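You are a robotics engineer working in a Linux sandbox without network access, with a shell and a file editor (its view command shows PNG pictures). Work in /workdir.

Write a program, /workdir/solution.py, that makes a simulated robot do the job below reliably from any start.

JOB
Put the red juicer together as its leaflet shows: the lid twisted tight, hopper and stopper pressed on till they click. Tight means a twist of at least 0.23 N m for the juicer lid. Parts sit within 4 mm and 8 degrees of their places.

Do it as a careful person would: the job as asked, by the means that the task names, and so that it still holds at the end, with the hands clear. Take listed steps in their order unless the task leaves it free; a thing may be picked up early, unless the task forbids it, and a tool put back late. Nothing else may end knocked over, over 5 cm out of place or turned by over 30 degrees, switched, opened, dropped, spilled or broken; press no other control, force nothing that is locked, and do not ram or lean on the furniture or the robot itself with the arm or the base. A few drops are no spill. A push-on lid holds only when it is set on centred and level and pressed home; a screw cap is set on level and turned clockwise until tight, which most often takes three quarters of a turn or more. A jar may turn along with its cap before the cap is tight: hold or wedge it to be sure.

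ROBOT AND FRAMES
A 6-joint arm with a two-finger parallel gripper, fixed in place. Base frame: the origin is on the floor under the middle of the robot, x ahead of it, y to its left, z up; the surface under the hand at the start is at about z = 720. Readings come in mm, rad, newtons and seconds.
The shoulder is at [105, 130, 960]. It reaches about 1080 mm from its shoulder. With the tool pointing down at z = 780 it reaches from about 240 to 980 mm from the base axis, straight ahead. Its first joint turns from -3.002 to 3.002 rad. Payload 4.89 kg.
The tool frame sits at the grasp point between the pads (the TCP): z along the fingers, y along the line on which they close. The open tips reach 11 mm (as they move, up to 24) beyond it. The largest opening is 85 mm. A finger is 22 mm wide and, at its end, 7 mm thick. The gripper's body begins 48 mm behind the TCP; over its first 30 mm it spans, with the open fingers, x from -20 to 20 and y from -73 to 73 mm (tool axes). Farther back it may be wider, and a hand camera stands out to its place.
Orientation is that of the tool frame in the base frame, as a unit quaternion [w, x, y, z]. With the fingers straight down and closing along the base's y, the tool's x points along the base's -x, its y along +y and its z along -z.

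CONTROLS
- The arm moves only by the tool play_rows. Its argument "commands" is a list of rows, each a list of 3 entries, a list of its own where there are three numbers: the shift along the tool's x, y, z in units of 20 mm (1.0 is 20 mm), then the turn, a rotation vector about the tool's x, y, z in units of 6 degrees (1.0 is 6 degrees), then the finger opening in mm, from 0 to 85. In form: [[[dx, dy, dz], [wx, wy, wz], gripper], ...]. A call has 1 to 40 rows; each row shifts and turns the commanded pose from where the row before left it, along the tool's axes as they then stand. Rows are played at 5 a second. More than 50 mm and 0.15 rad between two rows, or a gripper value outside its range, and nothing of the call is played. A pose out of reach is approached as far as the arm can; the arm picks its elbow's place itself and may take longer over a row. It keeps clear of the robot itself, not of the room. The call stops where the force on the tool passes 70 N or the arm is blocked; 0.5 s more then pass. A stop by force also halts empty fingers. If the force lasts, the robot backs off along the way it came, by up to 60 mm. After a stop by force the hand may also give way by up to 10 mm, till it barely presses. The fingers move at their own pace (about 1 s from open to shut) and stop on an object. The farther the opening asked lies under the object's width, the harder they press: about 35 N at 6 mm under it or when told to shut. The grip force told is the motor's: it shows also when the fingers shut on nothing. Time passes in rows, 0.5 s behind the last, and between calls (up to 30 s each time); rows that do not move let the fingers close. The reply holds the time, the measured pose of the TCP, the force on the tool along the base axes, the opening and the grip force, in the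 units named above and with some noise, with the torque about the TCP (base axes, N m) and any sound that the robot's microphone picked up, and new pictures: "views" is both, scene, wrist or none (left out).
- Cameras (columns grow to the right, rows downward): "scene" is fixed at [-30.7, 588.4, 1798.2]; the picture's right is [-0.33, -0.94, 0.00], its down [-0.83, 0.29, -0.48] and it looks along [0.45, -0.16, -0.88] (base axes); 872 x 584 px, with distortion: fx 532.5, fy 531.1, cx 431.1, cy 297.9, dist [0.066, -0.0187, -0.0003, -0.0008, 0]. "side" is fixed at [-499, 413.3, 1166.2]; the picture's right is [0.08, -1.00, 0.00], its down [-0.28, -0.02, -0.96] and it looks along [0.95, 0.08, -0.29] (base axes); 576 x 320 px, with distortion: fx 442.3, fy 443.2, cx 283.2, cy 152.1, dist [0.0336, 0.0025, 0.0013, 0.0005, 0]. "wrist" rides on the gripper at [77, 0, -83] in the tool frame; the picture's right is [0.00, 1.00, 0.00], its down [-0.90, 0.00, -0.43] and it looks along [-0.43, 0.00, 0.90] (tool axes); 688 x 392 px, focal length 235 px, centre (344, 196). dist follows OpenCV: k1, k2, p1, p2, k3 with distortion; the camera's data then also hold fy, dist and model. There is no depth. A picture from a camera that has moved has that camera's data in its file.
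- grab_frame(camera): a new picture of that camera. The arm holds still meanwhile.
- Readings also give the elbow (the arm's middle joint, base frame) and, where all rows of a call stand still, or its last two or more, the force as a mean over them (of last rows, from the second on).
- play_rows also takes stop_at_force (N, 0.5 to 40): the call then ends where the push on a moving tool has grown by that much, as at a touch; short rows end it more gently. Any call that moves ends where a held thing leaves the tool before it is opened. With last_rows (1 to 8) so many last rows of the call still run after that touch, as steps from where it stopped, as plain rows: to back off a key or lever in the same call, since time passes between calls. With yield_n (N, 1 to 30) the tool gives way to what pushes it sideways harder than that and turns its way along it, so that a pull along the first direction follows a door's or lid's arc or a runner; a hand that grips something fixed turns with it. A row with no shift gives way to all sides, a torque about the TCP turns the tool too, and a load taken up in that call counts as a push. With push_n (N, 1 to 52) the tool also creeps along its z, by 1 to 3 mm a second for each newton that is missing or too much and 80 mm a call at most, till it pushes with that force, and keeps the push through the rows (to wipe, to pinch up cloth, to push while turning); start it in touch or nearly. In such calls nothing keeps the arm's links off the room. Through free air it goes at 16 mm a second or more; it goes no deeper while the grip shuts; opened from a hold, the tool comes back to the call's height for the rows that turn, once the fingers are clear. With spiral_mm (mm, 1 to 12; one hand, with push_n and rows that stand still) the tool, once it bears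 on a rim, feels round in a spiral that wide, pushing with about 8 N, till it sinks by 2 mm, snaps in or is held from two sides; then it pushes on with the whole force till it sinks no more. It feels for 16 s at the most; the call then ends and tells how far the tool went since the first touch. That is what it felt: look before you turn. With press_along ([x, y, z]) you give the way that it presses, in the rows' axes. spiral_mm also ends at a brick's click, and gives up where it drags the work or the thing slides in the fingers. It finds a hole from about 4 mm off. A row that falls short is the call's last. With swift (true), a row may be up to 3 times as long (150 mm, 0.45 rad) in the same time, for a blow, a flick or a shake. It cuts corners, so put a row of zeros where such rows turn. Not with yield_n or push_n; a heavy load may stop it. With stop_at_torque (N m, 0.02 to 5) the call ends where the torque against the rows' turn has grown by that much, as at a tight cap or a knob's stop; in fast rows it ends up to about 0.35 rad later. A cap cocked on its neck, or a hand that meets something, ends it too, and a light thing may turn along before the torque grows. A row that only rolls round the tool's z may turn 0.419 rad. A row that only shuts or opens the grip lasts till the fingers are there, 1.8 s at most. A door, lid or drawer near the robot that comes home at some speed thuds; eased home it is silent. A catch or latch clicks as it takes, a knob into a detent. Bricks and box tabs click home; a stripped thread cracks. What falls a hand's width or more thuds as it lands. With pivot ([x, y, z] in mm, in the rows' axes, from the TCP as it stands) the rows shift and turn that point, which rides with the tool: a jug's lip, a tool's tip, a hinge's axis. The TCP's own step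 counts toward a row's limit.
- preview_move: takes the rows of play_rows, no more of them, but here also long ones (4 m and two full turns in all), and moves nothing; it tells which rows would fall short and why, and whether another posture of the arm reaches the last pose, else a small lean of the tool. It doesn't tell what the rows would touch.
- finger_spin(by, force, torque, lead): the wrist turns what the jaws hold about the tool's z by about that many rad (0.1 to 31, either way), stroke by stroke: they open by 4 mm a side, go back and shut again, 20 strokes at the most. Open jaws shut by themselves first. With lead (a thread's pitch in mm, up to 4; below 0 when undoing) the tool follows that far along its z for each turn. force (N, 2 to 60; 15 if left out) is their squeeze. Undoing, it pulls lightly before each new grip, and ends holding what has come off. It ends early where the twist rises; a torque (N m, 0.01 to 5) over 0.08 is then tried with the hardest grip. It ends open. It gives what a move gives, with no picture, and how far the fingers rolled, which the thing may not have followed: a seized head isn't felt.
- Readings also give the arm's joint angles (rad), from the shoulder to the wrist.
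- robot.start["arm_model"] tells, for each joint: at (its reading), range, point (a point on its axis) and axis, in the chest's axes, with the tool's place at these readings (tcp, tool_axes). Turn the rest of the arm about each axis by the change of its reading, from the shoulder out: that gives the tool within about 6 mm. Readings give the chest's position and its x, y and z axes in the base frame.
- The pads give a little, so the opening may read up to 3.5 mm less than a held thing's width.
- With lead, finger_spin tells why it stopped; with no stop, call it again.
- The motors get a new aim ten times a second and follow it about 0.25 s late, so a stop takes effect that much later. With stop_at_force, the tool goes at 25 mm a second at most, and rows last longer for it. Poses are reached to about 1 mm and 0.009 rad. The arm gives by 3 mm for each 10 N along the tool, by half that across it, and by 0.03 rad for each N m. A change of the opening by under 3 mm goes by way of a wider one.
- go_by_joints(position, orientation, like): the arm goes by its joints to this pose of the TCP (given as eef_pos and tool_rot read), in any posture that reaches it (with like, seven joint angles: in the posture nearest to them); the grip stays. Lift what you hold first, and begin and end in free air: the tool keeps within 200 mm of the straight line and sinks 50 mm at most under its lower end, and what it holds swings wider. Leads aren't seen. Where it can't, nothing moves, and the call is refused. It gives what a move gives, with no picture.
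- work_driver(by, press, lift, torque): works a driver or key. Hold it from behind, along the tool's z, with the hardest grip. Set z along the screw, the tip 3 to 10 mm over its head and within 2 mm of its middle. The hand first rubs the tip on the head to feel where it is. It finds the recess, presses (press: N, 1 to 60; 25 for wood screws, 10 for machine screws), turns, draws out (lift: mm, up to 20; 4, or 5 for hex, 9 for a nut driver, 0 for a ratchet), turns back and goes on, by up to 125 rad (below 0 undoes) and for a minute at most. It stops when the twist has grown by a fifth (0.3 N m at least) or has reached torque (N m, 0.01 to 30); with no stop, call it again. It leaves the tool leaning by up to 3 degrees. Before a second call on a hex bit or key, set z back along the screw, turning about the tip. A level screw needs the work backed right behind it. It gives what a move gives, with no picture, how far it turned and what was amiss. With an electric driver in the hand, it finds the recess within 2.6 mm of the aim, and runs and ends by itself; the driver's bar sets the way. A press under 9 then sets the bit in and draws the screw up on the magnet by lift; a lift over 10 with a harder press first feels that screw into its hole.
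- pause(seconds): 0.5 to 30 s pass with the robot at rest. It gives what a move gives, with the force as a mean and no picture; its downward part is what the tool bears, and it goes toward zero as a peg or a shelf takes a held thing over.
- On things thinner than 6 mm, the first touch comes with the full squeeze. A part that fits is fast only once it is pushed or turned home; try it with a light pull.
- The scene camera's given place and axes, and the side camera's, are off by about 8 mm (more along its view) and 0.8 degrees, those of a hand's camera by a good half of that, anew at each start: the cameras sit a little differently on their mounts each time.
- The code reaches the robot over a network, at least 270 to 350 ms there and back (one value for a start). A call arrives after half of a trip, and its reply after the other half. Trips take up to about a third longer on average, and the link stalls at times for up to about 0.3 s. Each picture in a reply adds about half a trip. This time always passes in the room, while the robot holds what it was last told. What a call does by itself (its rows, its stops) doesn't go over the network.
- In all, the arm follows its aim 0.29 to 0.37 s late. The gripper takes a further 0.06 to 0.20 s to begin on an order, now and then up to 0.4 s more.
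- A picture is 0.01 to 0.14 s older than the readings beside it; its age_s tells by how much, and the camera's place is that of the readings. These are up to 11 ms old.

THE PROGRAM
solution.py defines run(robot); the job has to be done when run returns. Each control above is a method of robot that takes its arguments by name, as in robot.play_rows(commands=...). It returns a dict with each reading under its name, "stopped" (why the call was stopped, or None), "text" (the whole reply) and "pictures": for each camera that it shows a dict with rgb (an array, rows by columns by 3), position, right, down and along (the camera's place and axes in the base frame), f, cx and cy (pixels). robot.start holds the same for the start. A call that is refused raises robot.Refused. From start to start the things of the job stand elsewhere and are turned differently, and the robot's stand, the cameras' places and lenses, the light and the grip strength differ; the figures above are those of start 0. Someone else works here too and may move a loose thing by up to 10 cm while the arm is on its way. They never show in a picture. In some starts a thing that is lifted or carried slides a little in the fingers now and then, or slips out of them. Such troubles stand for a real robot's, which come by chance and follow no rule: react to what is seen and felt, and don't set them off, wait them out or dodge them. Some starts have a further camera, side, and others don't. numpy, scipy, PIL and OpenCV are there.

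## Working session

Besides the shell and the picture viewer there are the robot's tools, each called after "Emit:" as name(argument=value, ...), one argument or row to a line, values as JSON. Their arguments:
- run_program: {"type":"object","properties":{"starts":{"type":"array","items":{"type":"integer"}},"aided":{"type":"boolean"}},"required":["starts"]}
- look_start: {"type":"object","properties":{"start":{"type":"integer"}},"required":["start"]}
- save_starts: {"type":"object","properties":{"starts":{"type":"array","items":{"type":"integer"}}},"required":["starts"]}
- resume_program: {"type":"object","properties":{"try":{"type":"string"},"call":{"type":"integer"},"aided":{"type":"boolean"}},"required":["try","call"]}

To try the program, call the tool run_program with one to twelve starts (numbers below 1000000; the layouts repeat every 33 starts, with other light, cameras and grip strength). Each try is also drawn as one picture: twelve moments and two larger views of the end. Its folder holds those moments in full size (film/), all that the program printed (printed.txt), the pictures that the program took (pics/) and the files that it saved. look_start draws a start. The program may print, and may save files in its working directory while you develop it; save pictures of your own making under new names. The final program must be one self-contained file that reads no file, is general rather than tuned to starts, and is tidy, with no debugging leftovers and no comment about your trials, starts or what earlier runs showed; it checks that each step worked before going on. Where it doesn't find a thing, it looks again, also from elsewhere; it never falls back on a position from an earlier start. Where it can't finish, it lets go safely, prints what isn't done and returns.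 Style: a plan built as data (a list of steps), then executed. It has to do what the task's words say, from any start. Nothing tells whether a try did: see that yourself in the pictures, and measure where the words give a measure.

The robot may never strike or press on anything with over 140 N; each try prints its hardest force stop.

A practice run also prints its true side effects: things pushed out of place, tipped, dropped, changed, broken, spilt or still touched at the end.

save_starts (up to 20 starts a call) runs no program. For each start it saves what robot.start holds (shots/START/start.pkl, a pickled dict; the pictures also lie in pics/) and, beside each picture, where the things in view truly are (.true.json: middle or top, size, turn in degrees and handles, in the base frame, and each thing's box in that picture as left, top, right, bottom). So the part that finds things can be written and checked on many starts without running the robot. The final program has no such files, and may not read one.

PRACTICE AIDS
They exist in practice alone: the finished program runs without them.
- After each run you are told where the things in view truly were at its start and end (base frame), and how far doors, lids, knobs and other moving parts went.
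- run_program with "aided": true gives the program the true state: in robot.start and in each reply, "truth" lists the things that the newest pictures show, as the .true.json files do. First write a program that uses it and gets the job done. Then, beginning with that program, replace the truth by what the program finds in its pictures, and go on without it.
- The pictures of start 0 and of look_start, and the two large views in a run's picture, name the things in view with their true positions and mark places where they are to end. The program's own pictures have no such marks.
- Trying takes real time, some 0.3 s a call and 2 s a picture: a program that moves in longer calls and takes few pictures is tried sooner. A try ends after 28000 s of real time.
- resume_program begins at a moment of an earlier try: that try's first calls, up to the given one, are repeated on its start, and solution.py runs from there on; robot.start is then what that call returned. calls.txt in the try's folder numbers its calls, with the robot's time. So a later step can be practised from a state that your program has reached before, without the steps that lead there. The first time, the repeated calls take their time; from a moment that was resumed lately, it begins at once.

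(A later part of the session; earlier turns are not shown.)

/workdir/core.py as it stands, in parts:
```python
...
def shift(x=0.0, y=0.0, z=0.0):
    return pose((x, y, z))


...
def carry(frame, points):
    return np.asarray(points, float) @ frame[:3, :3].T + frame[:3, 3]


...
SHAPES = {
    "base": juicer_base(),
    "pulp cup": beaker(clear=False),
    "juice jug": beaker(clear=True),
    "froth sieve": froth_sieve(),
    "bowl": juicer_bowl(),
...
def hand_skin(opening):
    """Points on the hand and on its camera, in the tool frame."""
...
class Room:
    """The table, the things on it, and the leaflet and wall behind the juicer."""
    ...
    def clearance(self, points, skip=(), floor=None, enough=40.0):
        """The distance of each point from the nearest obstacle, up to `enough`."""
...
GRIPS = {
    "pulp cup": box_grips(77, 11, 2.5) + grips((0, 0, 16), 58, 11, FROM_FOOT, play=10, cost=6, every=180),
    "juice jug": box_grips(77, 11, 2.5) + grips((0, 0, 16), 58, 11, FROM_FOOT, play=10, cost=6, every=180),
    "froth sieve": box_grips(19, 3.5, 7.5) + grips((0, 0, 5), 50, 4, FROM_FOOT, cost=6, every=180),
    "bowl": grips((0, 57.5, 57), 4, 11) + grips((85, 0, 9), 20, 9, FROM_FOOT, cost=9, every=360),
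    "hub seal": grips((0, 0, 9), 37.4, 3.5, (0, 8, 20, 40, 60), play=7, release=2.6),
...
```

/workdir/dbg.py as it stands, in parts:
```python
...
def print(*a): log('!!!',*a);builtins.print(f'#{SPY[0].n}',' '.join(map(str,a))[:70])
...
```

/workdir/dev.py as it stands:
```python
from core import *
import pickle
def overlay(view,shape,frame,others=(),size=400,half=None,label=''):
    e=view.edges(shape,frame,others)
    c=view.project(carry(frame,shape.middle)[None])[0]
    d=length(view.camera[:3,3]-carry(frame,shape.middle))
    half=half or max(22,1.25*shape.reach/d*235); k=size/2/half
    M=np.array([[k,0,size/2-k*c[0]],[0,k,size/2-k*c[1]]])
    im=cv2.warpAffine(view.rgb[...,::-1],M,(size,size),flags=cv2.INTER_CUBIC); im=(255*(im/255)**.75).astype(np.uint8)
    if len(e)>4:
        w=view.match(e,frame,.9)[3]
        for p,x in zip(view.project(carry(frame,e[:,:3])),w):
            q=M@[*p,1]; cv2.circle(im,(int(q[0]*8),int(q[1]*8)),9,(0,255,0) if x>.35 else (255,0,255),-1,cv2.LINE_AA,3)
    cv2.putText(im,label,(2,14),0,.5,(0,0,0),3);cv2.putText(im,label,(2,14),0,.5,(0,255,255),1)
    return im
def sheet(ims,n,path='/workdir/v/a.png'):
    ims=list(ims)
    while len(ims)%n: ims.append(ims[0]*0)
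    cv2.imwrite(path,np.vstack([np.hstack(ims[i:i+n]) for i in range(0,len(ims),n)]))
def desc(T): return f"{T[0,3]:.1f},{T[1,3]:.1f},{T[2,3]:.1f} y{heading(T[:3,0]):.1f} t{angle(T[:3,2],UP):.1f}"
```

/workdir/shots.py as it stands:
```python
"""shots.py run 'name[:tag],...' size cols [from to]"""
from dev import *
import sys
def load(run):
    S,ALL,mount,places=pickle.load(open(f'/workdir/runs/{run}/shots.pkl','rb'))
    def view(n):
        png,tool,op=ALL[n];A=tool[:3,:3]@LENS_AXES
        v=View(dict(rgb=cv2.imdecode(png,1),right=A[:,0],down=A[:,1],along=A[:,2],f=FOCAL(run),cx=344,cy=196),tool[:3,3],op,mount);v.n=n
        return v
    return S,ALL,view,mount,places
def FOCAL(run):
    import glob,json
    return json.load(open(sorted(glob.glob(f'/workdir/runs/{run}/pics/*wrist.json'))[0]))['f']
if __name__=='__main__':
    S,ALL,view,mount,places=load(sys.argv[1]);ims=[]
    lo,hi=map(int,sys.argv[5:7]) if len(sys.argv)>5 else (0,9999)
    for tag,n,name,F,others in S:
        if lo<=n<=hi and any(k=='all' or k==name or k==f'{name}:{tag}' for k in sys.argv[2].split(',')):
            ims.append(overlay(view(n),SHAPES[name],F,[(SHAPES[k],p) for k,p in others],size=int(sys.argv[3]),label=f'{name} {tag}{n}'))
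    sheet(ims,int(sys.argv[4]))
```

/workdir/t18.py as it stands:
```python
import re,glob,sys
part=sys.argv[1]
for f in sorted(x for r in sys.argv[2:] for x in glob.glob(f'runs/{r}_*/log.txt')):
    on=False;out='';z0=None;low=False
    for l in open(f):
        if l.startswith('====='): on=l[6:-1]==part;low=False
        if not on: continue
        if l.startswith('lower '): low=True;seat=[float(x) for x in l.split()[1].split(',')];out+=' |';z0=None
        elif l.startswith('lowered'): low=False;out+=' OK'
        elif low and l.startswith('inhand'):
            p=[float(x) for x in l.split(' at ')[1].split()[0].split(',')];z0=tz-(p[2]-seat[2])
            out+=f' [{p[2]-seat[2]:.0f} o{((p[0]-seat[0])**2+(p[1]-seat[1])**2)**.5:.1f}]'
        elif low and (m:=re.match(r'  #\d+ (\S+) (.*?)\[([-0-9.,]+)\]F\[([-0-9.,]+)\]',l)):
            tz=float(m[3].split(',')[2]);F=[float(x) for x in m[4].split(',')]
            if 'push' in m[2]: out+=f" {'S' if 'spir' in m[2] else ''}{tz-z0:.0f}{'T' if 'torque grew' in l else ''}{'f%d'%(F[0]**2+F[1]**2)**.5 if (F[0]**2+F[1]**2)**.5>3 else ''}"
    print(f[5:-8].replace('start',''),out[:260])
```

Emit:
run_program(
  starts=[67,74,75,76,77,78,79,80,81,82,83,84],
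)

```text
start 67: the program ran to its end; ended at 546 s after 129 calls; force stops 0; side effects: none; picture: runs/017_start67/film.png
truly, at the start (base frame, mm): juice jug middle [610.0, 198.0, 770.0], turned -168.0 degrees; pulp cup middle [800.0, 293.0, 772.0], turned -137.0 degrees; froth sieve middle [384.0, 419.0, 736.0], turned -129.0 degrees; juicer bowl middle [344.0, 841.0, 762.0], turned 140.0 degrees; hub seal middle [700.0, 591.0, 733.0], turned -9.0 degrees; wiper frame middle [92.0, 803.0, 754.0], turned -23.0 degrees; strainer cone middle [721.0, 390.0, 765.0], turned 161.0 degrees; juicer auger middle [275.0, 532.0, 759.0], turned -91.0 degrees; food pusher middle [437.0, 283.0, 764.0], turned -8.0 degrees; juicer lid middle [243.0, 691.0, 770.0], turned 140.0 degrees; feed hopper middle [948.0, 371.0, 747.0], turned -115.0 degrees; drip stopper middle [525.0, 733.0, 739.0], turned 32.0 degrees
truly, at the end (base frame, mm): juice jug middle [617.0, 496.0, 782.0], turned 135.0 degrees; pulp cup middle [454.0, 661.0, 782.0], turned 134.0 degrees; froth sieve middle [617.0, 497.0, 825.0], turned 135.0 degrees; juicer bowl middle [538.0, 577.0, 897.0], turned -45.0 degrees; hub seal middle [536.0, 577.0, 878.0], turned -13.0 degrees; wiper frame middle [92.0, 803.0, 754.0], turned -23.0 degrees; strainer cone middle [721.0, 390.0, 765.0], turned 161.0 degrees; juicer auger middle [275.0, 532.0, 759.0], turned -90.0 degrees; food pusher middle [437.0, 283.0, 764.0], turned -8.0 degrees; juicer lid middle [243.0, 691.0, 770.0], turned 140.0 degrees; feed hopper middle [948.0, 371.0, 747.0], turned -115.0 degrees; drip stopper middle [549.0, 309.0, 739.0], turned 77.0 degrees
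#17 aside stopper
#109 the hub seal does not sit in its place
#112 aside hub seal
#112 the hub seal can't be gripped where it lies
#115 aside hub seal
#115 the hub seal can't be gripped where it lies
#118 aside hub seal
#118 the hub seal can't be gripped where it lies
#121 aside hub seal
#121 the hub seal can't be gripped where it lies
#124 aside hub seal
#124 the hub seal can't be gripped where it lies
#127 aside hub seal
#127 the hub seal can't be gripped where it lies
#128 Giving up: the hub seal can't be gripped where it lies.
#129 Not done: hub seal, wiper frame, strainer, auger, lid, hopper, pusher,

start 74: the program ran to its end; ended at 699 s after 212 calls; force stops 0; side effects: none; picture: runs/017_start74/film.png
truly, at the start (base frame, mm): juice jug middle [728.0, -320.0, 772.0], turned -90.0 degrees; pulp cup middle [650.0, -466.0, 772.0], turned 129.0 degrees; froth sieve middle [633.0, -270.0, 739.0], turned -90.0 degrees; juicer bowl middle [853.0, 238.0, 762.0], turned -90.0 degrees; hub seal middle [613.0, -95.0, 733.0], turned -2.0 degrees; wiper frame middle [687.0, 408.0, 754.0], turned 51.0 degrees; strainer cone middle [959.0, -107.0, 757.0], turned -124.0 degrees; juicer auger middle [526.0, 17.0, 754.0], turned 31.0 degrees; food pusher middle [556.0, -261.0, 764.0], turned 121.0 degrees; juicer lid middle [595.0, 154.0, 770.0], turned 84.0 degrees; feed hopper middle [893.0, -502.0, 750.0], turned 16.0 degrees; drip stopper middle [545.0, -156.0, 731.0], turned -109.0 degrees; packing ring middle [653.0, -170.0, 733.0], turned 90.0 degrees; juicer base middle [788.0, -70.0, 815.0], turned -90.0 degrees; oak board middle [753.0, -60.0, 724.0], turned -90.0 degrees
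truly, at the end (base frame, mm): juice jug middle [787.0, -185.0, 782.0], turned -90.0 degrees; pulp cup middle [788.0, 45.0, 782.0], turned 91.0 degrees; froth sieve middle [788.0, -185.0, 825.0], turned -89.0 degrees; juicer bowl middle [788.0, -71.0, 897.0], turned -89.0 degrees; hub seal middle [787.0, -69.0, 873.0], turned 1.0 degrees; wiper frame middle [787.0, -69.0, 894.0], turned 53.0 degrees; strainer cone middle [787.0, -69.0, 905.0], turned -121.0 degrees; juicer auger middle [788.0, -69.0, 912.0], turned 32.0 degrees; food pusher middle [787.0, -69.0, 1003.0], turned 121.0 degrees; juicer lid middle [788.0, -69.0, 962.0], turned -4.0 degrees; feed hopper middle [788.0, -69.0, 1012.0], turned 15.0 degrees; drip stopper middle [789.0, -165.0, 886.0], turned -18.0 degrees
#212 The juicer is put together.

start 75: the program ran to its end; ended at 774 s after 228 calls; force stops 0; side effects: none; picture: runs/017_start75/film.png
truly, at the start (base frame, mm): juice jug middle [610.0, 396.0, 772.0], turned 79.0 degrees; pulp cup middle [754.0, 262.0, 772.0], turned -137.0 degrees; froth sieve middle [301.0, 526.0, 739.0], turned -133.0 degrees; juicer bowl middle [261.0, 872.0, 762.0], turned -47.0 degrees; hub seal middle [382.0, 437.0, 733.0], turned -128.0 degrees; wiper frame middle [48.0, 796.0, 754.0], turned -160.0 degrees; strainer cone middle [765.0, 505.0, 762.0], turned -139.0 degrees; juicer auger middle [596.0, 670.0, 758.0], turned -56.0 degrees; food pusher middle [274.0, 711.0, 772.0], turned 147.0 degrees; juicer lid middle [157.0, 673.0, 770.0], turned 135.0 degrees; feed hopper middle [674.0, 596.0, 746.0], turned -48.0 degrees; drip stopper middle [375.0, 503.0, 739.0], turned 114.0 degrees; juicer base middle [465.0,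 578.0, 815.0], turned -45.0 degrees; packing ring middle [441.0, 412.0, 733.0], turned 135.0 degrees; oak board middle [433.0, 561.0, 724.0], turned -45.0 degrees
truly, at the end (base frame, mm): juice jug middle [546.0, 496.0, 782.0], turned -45.0 degrees; pulp cup middle [384.0, 660.0, 782.0], turned 136.0 degrees; froth sieve middle [546.0, 496.0, 825.0], turned 135.0 degrees; juicer bowl middle [466.0, 577.0, 897.0], turned -45.0 degrees; hub seal middle [465.0, 578.0, 873.0], turned -127.0 degrees; wiper frame middle [466.0, 578.0, 894.0], turned -161.0 degrees; strainer cone middle [464.0, 578.0, 905.0], turned -138.0 degrees; juicer auger middle [465.0, 578.0, 912.0], turned -56.0 degrees; food pusher middle [464.0, 578.0, 1003.0], turned 147.0 degrees; juicer lid middle [465.0, 579.0, 961.0], turned 45.0 degrees; feed hopper middle [465.0, 579.0, 1012.0], turned -48.0 degrees; drip stopper middle [532.0, 510.0, 886.0], turned 159.0 degrees
#52 the froth sieve is no longer where it was
#228 The juicer is put together.

start 76: the program ran to its end; ended at 782 s after 229 calls; force stops 0; side effects: none; picture: runs/017_start76/film.png
truly, at the start (base frame, mm): juice jug middle [568.0, 190.0, 768.0], turned -175.0 degrees; pulp cup middle [763.0, 125.0, 772.0], turned 133.0 degrees; froth sieve middle [385.0, 462.0, 739.0], turned 48.0 degrees; juicer bowl middle [435.0, 771.0, 762.0], turned -45.0 degrees; hub seal middle [714.0, 642.0, 725.0], turned 157.0 degrees; wiper frame middle [234.0, 853.0, 754.0], turned 23.0 degrees; strainer cone middle [708.0, 258.0, 765.0], turned 120.0 degrees; juicer auger middle [472.0, 297.0, 754.0], turned -106.0 degrees; food pusher middle [544.0, 381.0, 772.0], turned 138.0 degrees; juicer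 lid middle [301.0, 668.0, 770.0], turned -174.0 degrees; feed hopper middle [858.0, 474.0, 746.0], turned -82.0 degrees; drip stopper middle [322.0, 492.0, 731.0], turned 158.0 degrees
truly, at the end (base frame, mm): juice jug middle [689.0, 426.0, 782.0], turned 135.0 degrees; pulp cup middle [526.0, 589.0, 782.0], turned 135.0 degrees; froth sieve middle [690.0, 427.0, 825.0], turned -45.0 degrees; juicer bowl middle [608.0, 506.0, 897.0], turned -45.0 degrees; hub seal middle [607.0, 508.0, 873.0], turned 158.0 degrees; wiper frame middle [606.0, 506.0, 894.0], turned -24.0 degrees; strainer cone middle [606.0, 508.0, 905.0], turned 123.0 degrees; juicer auger middle [607.0, 507.0, 912.0], turned -105.0 degrees; food pusher middle [607.0, 507.0, 1003.0], turned 138.0 degrees; juicer lid middle [607.0, 507.0, 961.0], turned 96.0 degrees; feed hopper middle [607.0, 507.0, 1012.0], turned -84.0 degrees; drip stopper middle [675.0, 440.0, 886.0], turned -141.0 degrees
#80 aside hub seal
#229 The juicer is put together.

start 77: the program ran to its end; ended at 881 s after 255 calls; force stops 0; side effects: none; picture: runs/017_start77/film.png
truly, at the start (base frame, mm): juice jug middle [735.0, 47.0, 772.0], turned -35.0 degrees; pulp cup middle [779.0, 160.0, 772.0], turned -117.0 degrees; froth sieve middle [547.0, 94.0, 731.0], turned 133.0 degrees; juicer bowl middle [435.0, 701.0, 762.0], turned -45.0 degrees; hub seal middle [448.0, 307.0, 732.0], turned 128.0 degrees; wiper frame middle [214.0, 627.0, 754.0], turned 40.0 degrees; strainer cone middle [920.0, 448.0, 757.0], turned 96.0 degrees; juicer auger middle [333.0, 399.0, 759.0], turned -129.0 degrees; food pusher middle [773.0, 556.0, 741.0], turned -36.0 degrees; juicer lid middle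 [345.0, 564.0, 770.0], turned -45.0 degrees; feed hopper middle [963.0, 188.0, 750.0], turned 56.0 degrees; drip stopper middle [581.0, 206.0, 739.0], turned -148.0 degrees
truly, at the end (base frame, mm): juice jug middle [688.0, 354.0, 782.0], turned -45.0 degrees; pulp cup middle [523.0, 518.0, 782.0], turned 135.0 degrees; froth sieve middle [688.0, 354.0, 825.0], turned -45.0 degrees; juicer bowl middle [608.0, 436.0, 897.0], turned -44.0 degrees; hub seal middle [606.0, 437.0, 873.0], turned 126.0 degrees; wiper frame middle [607.0, 437.0, 894.0], turned 43.0 degrees; strainer cone middle [607.0, 437.0, 905.0], turned 71.0 degrees; juicer auger middle [606.0, 437.0, 912.0], turned -165.0 degrees; food pusher middle [606.0, 437.0, 1003.0], turned -53.0 degrees; juicer lid middle [606.0, 437.0, 961.0], turned -134.0 degrees; feed hopper middle [606.0, 437.0, 1012.0], turned 57.0 degrees; drip stopper middle [675.0, 370.0, 886.0], turned -72.0 degrees
#19 aside pusher
#133 the strainer has slipped out
#255 The juicer is put together.

start 78: the program ran to its end; ended at 722 s after 215 calls; force stops 0; side effects: none; picture: runs/017_start78/film.png
truly, at the start (base frame, mm): juice jug middle [796.0, 380.0, 772.0], turned -41.0 degrees; pulp cup middle [706.0, 181.0, 772.0], turned -171.0 degrees; froth sieve middle [498.0, 301.0, 736.0], turned 74.0 degrees; juicer bowl middle [400.0, 807.0, 762.0], turned -45.0 degrees; hub seal middle [385.0, 559.0, 733.0], turned -97.0 degrees; wiper frame middle [152.0, 711.0, 754.0], turned 40.0 degrees; strainer cone middle [855.0, 482.0, 762.0], turned -40.0 degrees; juicer auger middle [363.0, 416.0, 754.0], turned -73.0 degrees; food pusher middle [316.0, 515.0, 772.0], turned 152.0 degrees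; juicer lid middle [310.0, 670.0, 770.0], turned -45.0 degrees; feed hopper middle [1008.0, 321.0, 746.0], turned 15.0 degrees; drip stopper middle [748.0, 505.0, 739.0], turned 68.0 degrees
truly, at the end (base frame, mm): juice jug middle [652.0, 461.0, 782.0], turned -44.0 degrees; pulp cup middle [491.0, 625.0, 782.0], turned 135.0 degrees; froth sieve middle [653.0, 462.0, 825.0], turned -44.0 degrees; juicer bowl middle [573.0, 541.0, 897.0], turned -45.0 degrees; hub seal middle [571.0, 542.0, 873.0], turned -96.0 degrees; wiper frame middle [571.0, 543.0, 894.0], turned 44.0 degrees; strainer cone middle [571.0, 542.0, 905.0], turned -42.0 degrees; juicer auger middle [571.0, 543.0, 912.0], turned -97.0 degrees; food pusher middle [572.0, 542.0, 1003.0], turned 151.0 degrees; juicer lid middle [572.0, 543.0, 961.0], turned -136.0 degrees; feed hopper middle [572.0, 543.0, 1012.0], turned 15.0 degrees; drip stopper middle [639.0, 475.0, 886.0], turned 68.0 degrees
#215 The juicer is put together.

start 79: the program ran to its end; ended at 834 s after 245 calls; force stops 0; side effects: none; picture: runs/017_start79/film.png
truly, at the start (base frame, mm): juice jug middle [725.0, 232.0, 772.0], turned -90.0 degrees; pulp cup middle [866.0, 114.0, 772.0], turned -134.0 degrees; froth sieve middle [714.0, 88.0, 739.0], turned 131.0 degrees; juicer bowl middle [400.0, 736.0, 762.0], turned -45.0 degrees; hub seal middle [398.0, 378.0, 733.0], turned -134.0 degrees; wiper frame middle [178.0, 771.0, 754.0], turned -130.0 degrees; strainer cone middle [808.0, 334.0, 765.0], turned -45.0 degrees; juicer auger middle [429.0, 310.0, 759.0], turned 53.0 degrees; food pusher middle [323.0, 664.0, 772.0], turned -14.0 degrees; juicer lid middle [233.0, 526.0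, 770.0], turned 48.0 degrees; feed hopper middle [945.0, 253.0, 750.0], turned 145.0 degrees; drip stopper middle [305.0, 457.0, 739.0], turned -122.0 degrees
truly, at the end (base frame, mm): juice jug middle [653.0, 392.0, 782.0], turned 135.0 degrees; pulp cup middle [489.0, 554.0, 782.0], turned 135.0 degrees; froth sieve middle [652.0, 391.0, 825.0], turned -45.0 degrees; juicer bowl middle [572.0, 472.0, 897.0], turned -44.0 degrees; hub seal middle [570.0, 473.0, 873.0], turned -131.0 degrees; wiper frame middle [570.0, 473.0, 894.0], turned -130.0 degrees; strainer cone middle [571.0, 474.0, 905.0], turned -43.0 degrees; juicer auger middle [571.0, 473.0, 912.0], turned -165.0 degrees; food pusher middle [570.0, 473.0, 1003.0], turned -14.0 degrees; juicer lid middle [571.0, 473.0, 962.0], turned -39.0 degrees; feed hopper middle [571.0, 473.0, 1012.0], turned 146.0 degrees; drip stopper middle [640.0, 406.0, 886.0], turned -63.0 degrees
#53 the arm was stopped on its way (stopped in row 9: the held thing left 
#136 the auger has slipped out
#141 aside auger
#245 The juicer is put together.

start 80: the program ran to its end; ended at 872 s after 249 calls; force stops 0; side effects: none; picture: runs/017_start80/film.png
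truly, at the start (base frame, mm): juice jug middle [431.0, 422.0, 772.0], turned -101.0 degrees; pulp cup middle [878.0, 319.0, 772.0], turned 35.0 degrees; froth sieve middle [512.0, 177.0, 731.0], turned 146.0 degrees; juicer bowl middle [400.0, 736.0, 762.0], turned -45.0 degrees; hub seal middle [654.0, 630.0, 725.0], turned -70.0 degrees; wiper frame middle [186.0, 800.0, 754.0], turned -39.0 degrees; strainer cone middle [795.0, 460.0, 763.0], turned -137.0 degrees; juicer auger middle [174.0, 638.0, 762.0], turned 89.0 degrees; food pusher middle [246.0, 435.0, 764.0], turned -115.0 degrees; juicer lid middle [310.0, 600.0, 770.0], turned -45.0 degrees; feed hopper middle [936.0, 216.0, 750.0], turned -57.0 degrees; drip stopper middle [702.0, 172.0, 739.0], turned 17.0 degrees
truly, at the end (base frame, mm): juice jug middle [652.0, 392.0, 782.0], turned 135.0 degrees; pulp cup middle [489.0, 554.0, 782.0], turned -45.0 degrees; froth sieve middle [652.0, 391.0, 825.0], turned -45.0 degrees; juicer bowl middle [573.0, 471.0, 897.0], turned -44.0 degrees; hub seal middle [572.0, 471.0, 873.0], turned -66.0 degrees; wiper frame middle [571.0, 471.0, 894.0], turned -83.0 degrees; strainer cone middle [571.0, 472.0, 905.0], turned -171.0 degrees; juicer auger middle [571.0, 472.0, 912.0], turned 89.0 degrees; food pusher middle [572.0, 473.0, 1003.0], turned -136.0 degrees; juicer lid middle [572.0, 472.0, 961.0], turned -134.0 degrees; feed hopper middle [572.0, 472.0, 1012.0], turned -105.0 degrees; drip stopper middle [641.0, 405.0, 886.0], turned 123.0 degrees
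#55 the arm was stopped on its way (stopped in row 16: the held thing left
#186 the arm was stopped on its way (stopped in row 11: the held thing left
#212 the arm was stopped on its way (stopped in row 11: the held thing left
#249 The juicer is put together.

start 81: the program ran to its end; ended at 788 s after 230 calls; force stops 0; side effects: none; picture: runs/017_start81/film.png
truly, at the start (base frame, mm): juice jug middle [862.0, 488.0, 769.0], turned 65.0 degrees; pulp cup middle [859.0, 108.0, 772.0], turned -82.0 degrees; froth sieve middle [731.0, 144.0, 739.0], turned 18.0 degrees; juicer bowl middle [470.0, 736.0, 762.0], turned -45.0 degrees; hub seal middle [503.0, 211.0, 725.0], turned -180.0 degrees; wiper frame middle [260.0, 782.0, 754.0], turned -49.0 degrees; strainer cone middle [829.0, 281.0, 765.0], turned 16.0 degrees; juicer auger middle [409.0, 430.0, 762.0], turned 117.0 degrees; food pusher middle [713.0, 573.0, 772.0], turned 121.0 degrees; juicer lid middle [361.0, 624.0, 770.0], turned -48.0 degrees; feed hopper middle [1045.0, 252.0, 750.0], turned 53.0 degrees; drip stopper middle [590.0, 339.0, 739.0], turned 116.0 degrees; packing ring middle [617.0, 306.0, 733.0], turned 135.0 degrees
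truly, at the end (base frame, mm): juice jug middle [723.0, 391.0, 782.0], turned 134.0 degrees; pulp cup middle [560.0, 555.0, 782.0], turned 135.0 degrees; froth sieve middle [723.0, 391.0, 825.0], turned 135.0 degrees; juicer bowl middle [643.0, 471.0, 897.0], turned -46.0 degrees; hub seal middle [642.0, 472.0, 873.0], turned 180.0 degrees; wiper frame middle [643.0, 472.0, 894.0], turned -52.0 degrees; strainer cone middle [641.0, 472.0, 905.0], turned 14.0 degrees; juicer auger middle [642.0, 472.0, 912.0], turned 84.0 degrees; food pusher middle [641.0, 472.0, 1003.0], turned 122.0 degrees; juicer lid middle [642.0, 472.0, 961.0], turned -139.0 degrees; feed hopper middle [642.0, 472.0, 1012.0], turned 53.0 degrees; drip stopper middle [709.0, 403.0, 886.0], turned 113.0 degrees
#17 aside pusher
#230 The juicer is put together.

start 82: the program ran to its end; ended at 742 s after 206 calls; force stops 0; side effects: none; picture: runs/017_start82/film.png
truly, at the start (base frame, mm): juice jug middle [742.0, 586.0, 770.0], turned 117.0 degrees; pulp cup middle [675.0, 221.0, 772.0], turned -72.0 degrees; froth sieve middle [731.0, 429.0, 739.0], turned 166.0 degrees; juicer bowl middle [364.0, 842.0, 762.0], turned -45.0 degrees; hub seal middle [237.0, 488.0, 725.0], turned 95.0 degrees; wiper frame middle [122.0, 878.0, 754.0], turned 31.0 degrees; strainer cone middle [943.0, 429.0, 757.0], turned -137.0 degrees; juicer auger middle [284.0, 418.0, 754.0], turned 94.0 degrees; food pusher middle [444.0, 434.0, 772.0], turned 102.0 degrees; juicer lid middle [175.0, 669.0, 770.0], turned 173.0 degrees; feed hopper middle [847.0, 320.0, 750.0], turned -123.0 degrees; drip stopper middle [405.0, 364.0, 731.0], turned -138.0 degrees; packing ring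 middle [511.0, 412.0, 733.0], turned 135.0 degrees
truly, at the end (base frame, mm): juice jug middle [617.0, 497.0, 782.0], turned 136.0 degrees; pulp cup middle [455.0, 659.0, 782.0], turned 135.0 degrees; froth sieve middle [618.0, 497.0, 825.0], turned -45.0 degrees; juicer bowl middle [537.0, 578.0, 897.0], turned -44.0 degrees; hub seal middle [535.0, 579.0, 873.0], turned 96.0 degrees; wiper frame middle [536.0, 578.0, 894.0], turned 33.0 degrees; strainer cone middle [536.0, 580.0, 905.0], turned -133.0 degrees; juicer auger middle [536.0, 579.0, 912.0], turned 84.0 degrees; food pusher middle [536.0, 578.0, 1003.0], turned 117.0 degrees; juicer lid middle [535.0, 579.0, 962.0], turned 86.0 degrees; feed hopper middle [535.0, 579.0, 1012.0], turned -108.0 degrees
#206 The juicer is put together.

start 83: the program ran to its end; ended at 1664 s after 444 calls; force stops 0; side effects: none; picture: runs/017_start83/film.png
truly, at the start (base frame, mm): juice jug middle [723.0, 328.0, 772.0], turned 73.0 degrees; pulp cup middle [802.0, 119.0, 772.0], turned -172.0 degrees; froth sieve middle [553.0, 211.0, 739.0], turned -44.0 degrees; juicer bowl middle [364.0, 771.0, 762.0], turned -45.0 degrees; hub seal middle [307.0, 428.0, 729.0], turned -80.0 degrees; wiper frame middle [82.0, 773.0, 753.0], turned -170.0 degrees; strainer cone middle [737.0, 548.0, 761.0], turned 99.0 degrees; juicer auger middle [199.0, 469.0, 754.0], turned 87.0 degrees; food pusher middle [462.0, 378.0, 772.0], turned 58.0 degrees; juicer lid middle [274.0, 635.0, 770.0], turned -45.0 degrees; feed hopper middle [967.0, 292.0, 747.0], turned -91.0 degrees; drip stopper middle [829.0, 433.0, 731.0], turned 163.0 degrees
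truly, at the end (base frame, mm): juice jug middle [617.0, 427.0, 782.0], turned -44.0 degrees; pulp cup middle [454.0, 590.0, 782.0], turned 135.0 degrees; froth sieve middle [617.0, 426.0, 825.0], turned 135.0 degrees; juicer bowl middle [537.0, 507.0, 897.0], turned -45.0 degrees; hub seal middle [535.0, 509.0, 873.0], turned -83.0 degrees; wiper frame middle [537.0, 509.0, 894.0], turned -171.0 degrees; strainer cone middle [534.0, 508.0, 905.0], turned 100.0 degrees; juicer auger middle [536.0, 508.0, 912.0], turned 86.0 degrees; food pusher middle [535.0, 509.0, 1003.0], turned 59.0 degrees; juicer lid middle [535.0, 508.0, 961.0], turned -135.0 degrees; feed hopper middle [535.0, 508.0, 1012.0], turned -90.0 degrees; drip stopper middle [603.0, 440.0, 886.0], turned -106.0 degrees
#38 the arm was stopped on its way (stopped in row 26: the held thing left
#104 the fingers missed the hub seal
#149 the hub seal is nowhere to be seen
#188 the hub seal is nowhere to be seen
#227 the hub seal is nowhere to be seen
#266 the hub seal is nowhere to be seen
#444 The juicer is put together.

start 84: the program ran to its end; ended at 786 s after 225 calls; force stops 0; side effects: none; picture: runs/017_start84/film.png
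truly, at the start (base frame, mm): juice jug middle [672.0, 153.0, 772.0], turned -93.0 degrees; pulp cup middle [818.0, 42.0, 772.0], turned -140.0 degrees; froth sieve middle [481.0, 167.0, 731.0], turned 43.0 degrees; juicer bowl middle [435.0, 701.0, 762.0], turned -45.0 degrees; hub seal middle [771.0, 286.0, 733.0], turned -175.0 degrees; wiper frame middle [204.0, 712.0, 754.0], turned 41.0 degrees; strainer cone middle [901.0, 352.0, 763.0], turned 130.0 degrees; juicer auger middle [430.0, 239.0, 754.0], turned 162.0 degrees; food pusher middle [695.0, 514.0, 772.0], turned -121.0 degrees; juicer lid middle [284.0, 477.0, 770.0], turned -53.0 degrees; feed hopper middle [991.0, 228.0, 750.0], turned 95.0 degrees; drip stopper middle [402.0, 318.0, 731.0], turned -165.0 degrees; packing ring middle [582.0, 271.0, 733.0], turned 135.0 degrees; juicer base middle [607.0, 437.0, 815.0], turned -45.0 degrees
truly, at the end (base frame, mm): juice jug middle [688.0, 356.0, 782.0], turned 135.0 degrees; pulp cup middle [525.0, 519.0, 782.0], turned 135.0 degrees; froth sieve middle [687.0, 356.0, 825.0], turned -45.0 degrees; juicer bowl middle [608.0, 435.0, 897.0], turned -44.0 degrees; hub seal middle [607.0, 437.0, 873.0], turned -173.0 degrees; wiper frame middle [608.0, 436.0, 894.0], turned 44.0 degrees; strainer cone middle [607.0, 436.0, 905.0], turned 135.0 degrees; juicer auger middle [607.0, 437.0, 912.0], turned -175.0 degrees; food pusher middle [607.0, 436.0, 1003.0], turned -121.0 degrees; juicer lid middle [607.0, 437.0, 962.0], turned -139.0 degrees; feed hopper middle [607.0, 437.0, 1012.0], turned 96.0 degrees; drip stopper middle [675.0, 370.0, 886.0], turned -89.0 degrees
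#22 the pulp cup has slipped out
#225 The juicer is put together.
```

```bash
cd /workdir; grep -n -A27 '===== hub seal' runs/017_start67/log.txt | sed -n 9,28p | cut -c1-170; echo; grep -n -A60 '===== hub seal' runs/017_start83/log.txt | sed -n 1,52p | grep -v 'play[0-9]*P  ' | cut -c1-170; tail -8 runs/017_start82/log.txt | cut -c1-170; grep -h -A3 '^lowered' runs/01[4567]_*/log.txt | grep -c .; python3 t18.py 'hub seal' $(cd runs; ls -d 01[67]_*) | cut -c1-200
```

```text
161-  #98 play2P stop6 [700.1,591.2,756.3]F[0.1,0.0,-0.1] w51.2
162-  #99 play4  [700.3,591.4,756.8]F[0.8,-0.8,2.3] w37.7
163-  #100 play3P  [701.1,591.5,791.8]F[0.0,-0.3,0.1] w37.7
164-inhand [0.2,0.3,-1.1]r[1.2,1.0,0.0] at 701.4,591.4,762.4 y-45 t1.2 0.59
165-  #101 play16P  [538.8,577.2,922.5]F[-0.4,0.1,0.5] w37.7
166-inhand [0.2,0.4,-1.3]r[1.2,1.0,0.0] at 539.2,576.5,892.9 y-45 t0.0 0.55
167-lower 536.7,577.7,867.4 y-45 t0.0 drop 8.0
168-  #102 play2 stop6 [535.6,577.7,910.5]F[-0.4,0.1,0.5] w37.7
169-  #103 play2 stop6 [536.3,579.8,910.5]F[0.3,-0.1,0.1] w37.7
170-  #104 play2 stop6 [536.1,578.5,911.7]F[-0.2,-0.6,0.5] w37.7
171-  #105 play2P stop5 [535.8,576.7,907.1]F[-0.1,-0.2,-0.1] w37.7 stopped in row 2: FORCE
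172-inhand [0.2,0.5,-1.2]r[1.4,1.2,0.0] at 536.2,576.0,877.5 y-45 t0.2 0.56
173-lowered [0.8,-1.5,10.2]r[0.2,0.2,-0.1]
174-  #106 play3  [535.7,576.7,907.1]F[0.4,-0.4,0.4] w39.8
175-  #107 play1 stop12 [536.4,579.4,950.0]F[-0.1,0.3,0.8] w39.8
176-  #108 play3P  [547.0,580.9,976.5]F[0.5,-0.5,-0.5] w84.8
177-  #109 play16P  [525.0,581.3,979.5]F[-0.2,0.4,0.7] w84.8
178-measure hub seal 536.3,577.5,872.9 y-45 t14.3 0.64
179-SITS hub seal False [ 0.4 -1.5  5.4] tilt 14.3 yaw 0.7 click False
180-SITS hub seal False [ 0.9 -1.7  5.4] tilt 14.3 yaw -0.2 click False

162:===== hub seal
165-measure hub seal 308.6,428.9,725.1 y-45 t15.0 0.58
166-pick hub seal w37.4 pitch0 roll-2
168-measure hub seal 308.7,428.9,724.9 y-44 t16.5 0.57
169-  #101 play1 stop6 [300.5,419.5,761.3]F[0.3,-0.7,1.1] w51.1
170-  #102 play2P stop6 [304.9,422.6,752.1]F[0.1,0.3,0.9] w51.1
171-  #103 play4  [304.7,421.6,754.0]F[0.4,-4.8,6.3] w13.7
172-  #104 play3  [304.6,421.8,754.2]F[-0.6,-0.1,-0.3] w51.2
173-!!! the fingers missed the hub seal
174-  #105 play1 stop12 [297.5,413.6,791.2]F[-0.2,0.0,-0.9] w51.2
175:===== hub seal
178-measure hub seal 308.7,428.9,724.9 y-44 t16.5 0.02
179-search_round hub seal [308. 428. 730.] 180 False 308.7,428.9,724.9 y-44 t16.5
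182-search_round hub seal [308. 428. 730.] 300 False None
185-search_aloft hub seal [308. 428. 730.] False None
196-search_round hub seal [867. 286. 741.] 200 False None
199-search_round hub seal [876. 346. 740.] 200 False None
202-search_round hub seal [886. 266. 745.] 200 False None
203-survey (320, 4, 2) hub seal None
  #203 play1 stop12 [608.2,498.0,953.4]F[-0.1,0.4,-0.6] w26.3
  #204 play3P  [609.6,500.6,989.3]F[-0.5,-0.1,0.8] w84.6
  #205 play38P  [606.1,492.0,925.2]F[-0.2,0.1,0.4] w84.6
measure stopper 603.7,511.2,873.0 y31 t5.1 0.68
SITS stopper True [ 0.2 -0.2 -0.3] tilt 5.1 yaw 75.0 click True
SITS stopper True [ 0.2 -0.2 -0.3] tilt 5.1 yaw 75.0 click True
  #206 play14  [452.3,-0.0,1107.6]F[-0.6,-0.6,-0.6] w84.6
!!! The juicer is put together.
2729
```

```bash
cd /workdir; for r in runs/01[4567]_*; do awk -v r=$r '/^===== /{p=($0~/hub seal/)} p&&/^lowered/{l=$2} p&&/^SITS/&&l{print l,$4,$5,$6,$7,$8; l=""}' $r/log.txt; done | sed 's/r\[.*\] [TF]/ &/' | awk '{split($1,a,/[][,]/); printf "%s,%s,%s %s; ", a[2],a[3],a[4], ($0~/False/)?"NO":""}'; echo; grep -n 'hub seal' runs/017_start83/log.txt | tail -22 | head -14 | cut -c1-150; grep -n -B3 -A3 'aside hub' runs/017_start76/log.txt | cut -c1-150;  grep -A14 'aside hub' runs/017_start76/log.txt | grep 'pick\|lower'
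cat > t22.py <<'EOF'
import shots,sys
from dev import *
ims=[]
S,ALL,view,mount,places=shots.load('017_start67')
for n in (108,109):
    ims.append(overlay(view(n),SHAPES['hub seal'],places['hub seal'],size=300,label=str(n),half=50))
S,ALL,view,mount,places=shots.load('017_start83')
for n in (100,102,106,107,108,109,110,111):
    ims.append(cv2.resize(view(n).rgb[:,148:540,::-1],(300,300)))
sheet(ims,5)
EOF
python3 t22.py
```

```text
-0.3,0.5,6.5 ; 0.5,-0.7,6.5 ; 0.1,-0.9,5.9 ; 0.1,0.3,6.8 ; 0.2,0.6,7.0 ; 0.7,-0.6,5.9 ; -0.0,0.6,6.9 ; -0.7,-0.1,8.3 ; -0.1,0.5,6.6 ; 0.5,-0.2,5.4 ; -0.1,0.1,6.7 ; -0.8,-0.1,6.9 ; -0.3,0.4,6.2 ; 0.0,0.5,6.3 ; 0.8,0.2,6.7 ; 0.9,0.8,7.6 ; 0.1,-0.6,8.5 ; -0.0,1.3,9.3 ; -0.6,0.3,6.2 ; 0.3,0.1,7.0 ; 0.1,0.3,6.0 ; 0.1,-0.5,7.0 ; 0.7,0.1,5.3 ; 0.2,0.5,6.3 ; 0.0,-0.1,6.8 ; 0.5,0.4,6.5 ; -0.6,-0.5,7.1 ; -0.0,-0.4,6.1 ; -0.1,0.3,6.1 ; -0.4,0.7,7.2 ; 0.3,0.1,7.2 ; -0.1,0.9,6.6 ; 0.5,-0.2,5.5 ; 0.8,-1.5,10.2 NO; 1.0,0.6,9.0 ; -0.8,0.5,6.3 ; 0.1,0.8,5.9 ; 0.9,0.4,7.1 ; 0.4,-0.6,7.2 ; -0.6,0.1,5.9 ; 0.6,0.7,8.3 ; -0.8,0.5,8.8 ; -0.5,0.4,7.1 ; 0.1,0.2,6.1 ; 0.1,0.7,6.1 ; 
343:search_round hub seal [472. 292. 743.] 200 False None
346:search_round hub seal [868. 285. 741.] 200 False None
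349:search_round hub seal [874. 348. 742.] 200 False None
350:survey (320, 4, 2) hub seal None
371:search_round hub seal [621. 147. 738.] 200 False None
374:search_round hub seal [842. 317. 737.] 200 False None
377:search_round hub seal [ 741. -131.  736.] 200 False None
378:survey (250, 6, 3) hub seal None
379:!!! the hub seal is nowhere to be seen
381:===== hub seal
392:search_round hub seal [866. 287. 742.] 200 False None
395:search_round hub seal [874. 347. 740.] 200 False None
398:search_round hub seal [285. 746. 744.] 200 False None
399:survey (320, 4, 2) hub seal None
131-  #79 play16P  [703.4,627.6,805.1]F[0.4,0.1,1.0] w85.2
132-  #80 play34P  [699.1,632.5,806.1]F[0.4,0.9,0.6] w85.2
133-measure hub seal 713.8,642.0,720.4 y-45 t0.0 0.55
134:!!! aside hub seal
135-pick hub seal w37.4 pitch8 roll94
136-  #81 play15P  [718.5,634.2,795.0]F[0.5,0.1,-0.3] w51.0
137-measure hub seal 713.8,642.1,720.3 y-45 t0.0 0.62
pick hub seal w37.4 pitch8 roll94
lower 429.0,443.1,728.1 y0 t0.0 drop 0.0
```

View /workdir/v/a.png

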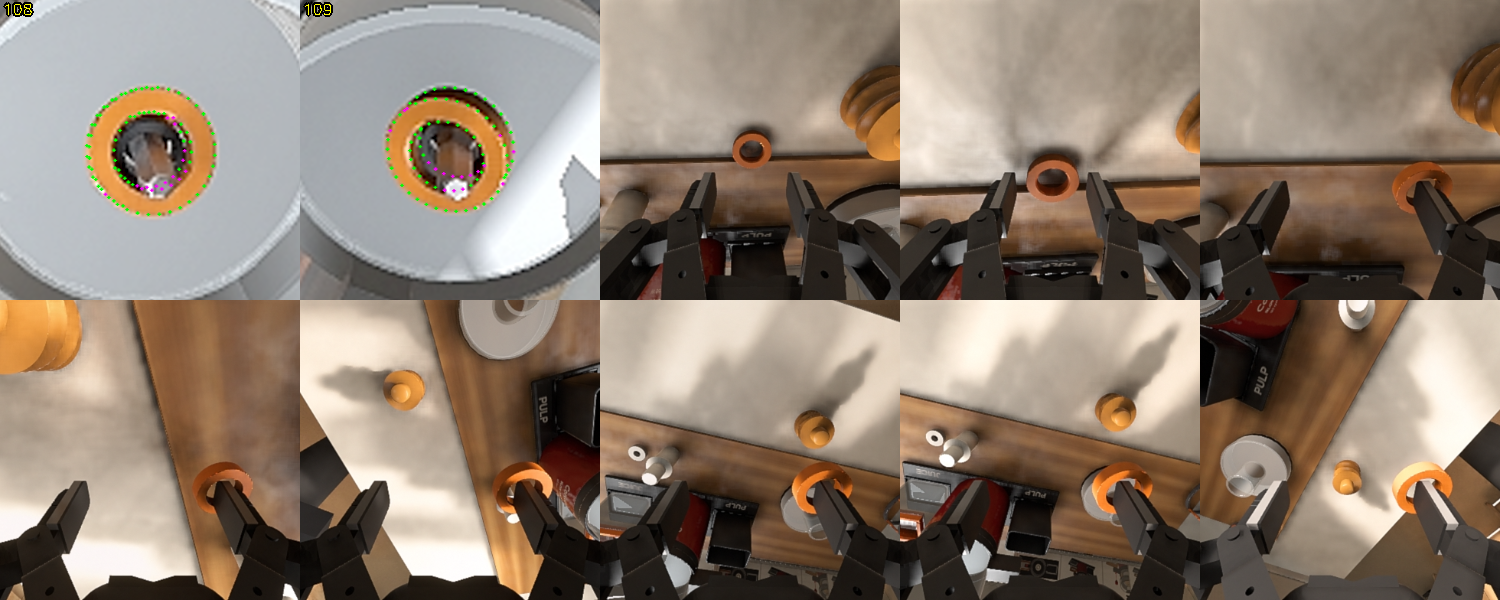

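```bash
cd /workdir; cat > t25.py <<'EOF'
from dev import *
room=Room();room.places={'bowl':np.eye(4)}
for name,g,z in (('hub seal',GRIPS['hub seal'][4],5),('wiper frame',GRIPS['wiper frame'][6],4.5)):
    g=min(GRIPS[name],key=lambda g:g.cost)
    for op in (g.width,g.release,26):
        print(name,op,[(d,round(float(room.clearance(carry(shift(z=z+d)@g.frame,hand_skin(op)),floor=-99).min()),1)) for d in (0,2,4,6,8,12,18)])
EOF
python3 t25.py; for r in runs/01[4567]_*; do awk '/^===== /{p=($0~/hub seal/)} p&&/stop5/{s=($0~/FORCE/)?"F":"-"} p&&/^lowered/{split($2,a,/[][,]/); printf "%s%s ", s,a[4]}' $r/log.txt; done; echo;  for r in runs/01[4567]_*; do awk '/^===== /{p=($0~/wiper/)} p&&/stop5/{s=($0~/FORCE/)?"F":"-"} p&&/^lowered/{split($2,a,/[][,]/); printf "%s%s(%.1f) ", s,a[4],sqrt(a[2]^2+a[3]^2)}' $r/log.txt; done
```

```text
hub seal 37.4 [(0, 2.7), (2, 3.5), (4, 3.5), (6, 3.5), (8, 3.5), (12, 5.7), (18, 8.7)]
hub seal 40.0 [(0, 2.5), (2, 2.5), (4, 2.5), (6, 2.5), (8, 2.7), (12, 5.6), (18, 8.2)]
hub seal 26 [(0, 3.0), (2, 3.0), (4, 3.0), (6, 3.0), (8, 3.4), (12, 6.3), (18, 12.2)]
wiper frame 6 [(0, -1.5), (2, -1.5), (4, -1.5), (6, -1.5), (8, -1.5), (12, -1.5), (18, 0.0)]
wiper frame 16.0 [(0, 0.0), (2, 0.0), (4, 0.0), (6, 0.0), (8, 0.0), (12, 0.0), (18, 0.0)]
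wiper frame 26 [(0, 5.0), (2, 5.0), (4, 5.0), (6, 5.0), (8, 5.0), (12, 5.0), (18, 5.0)]
-6.5 -6.5 -5.9 -6.8 -7.0 F0.1 -5.9 F-0.4 -6.9 -8.3 -6.6 -5.4 -6.7 -6.9 -6.2 -6.3 -6.7 F7.6 F8.5 F9.3 -6.2 -7.0 -6.0 -7.0 -5.3 -6.3 -6.8 -6.5 -7.1 -6.1 -6.1 -7.2 -7.2 -6.6 -5.5 F10.2 F9.0 -6.3 F-0.1 -5.9 -7.1 -7.2 -5.9 -8.3 -8.8 -7.1 -6.1 -6.1 
-17.3(0.3) -19.7(0.9) -17.3(0.2) -18.3(0.6) -18.2(0.6) -16.9(0.5) -19.0(0.4) -21.4(0.4) -19.8(0.9) -17.0(1.0) -18.7(0.9) -18.6(0.6) -19.1(0.8) -17.5(0.7) -18.8(0.4) -21.0(1.0) F18.7(1.1) -20.2(1.0) -19.0(0.8) -16.7(0.7) -20.3(0.4) -17.6(0.7) -18.9(0.1) -17.7(0.3) -18.5(0.8) -18.7(0.2) -19.4(0.2) -21.1(1.0) -17.7(0.5) -18.0(0.5) -19.4(0.8) -19.7(0.4) -19.0(0.5) -18.7(0.7) -16.8(0.5) -19.6(0.4) -19.0(0.6) -18.9(0.4) -17.4(0.9) -17.1(1.1) -17.5(0.1) -19.6(0.7) -16.1(1.1) -17.4(0.4) 
```

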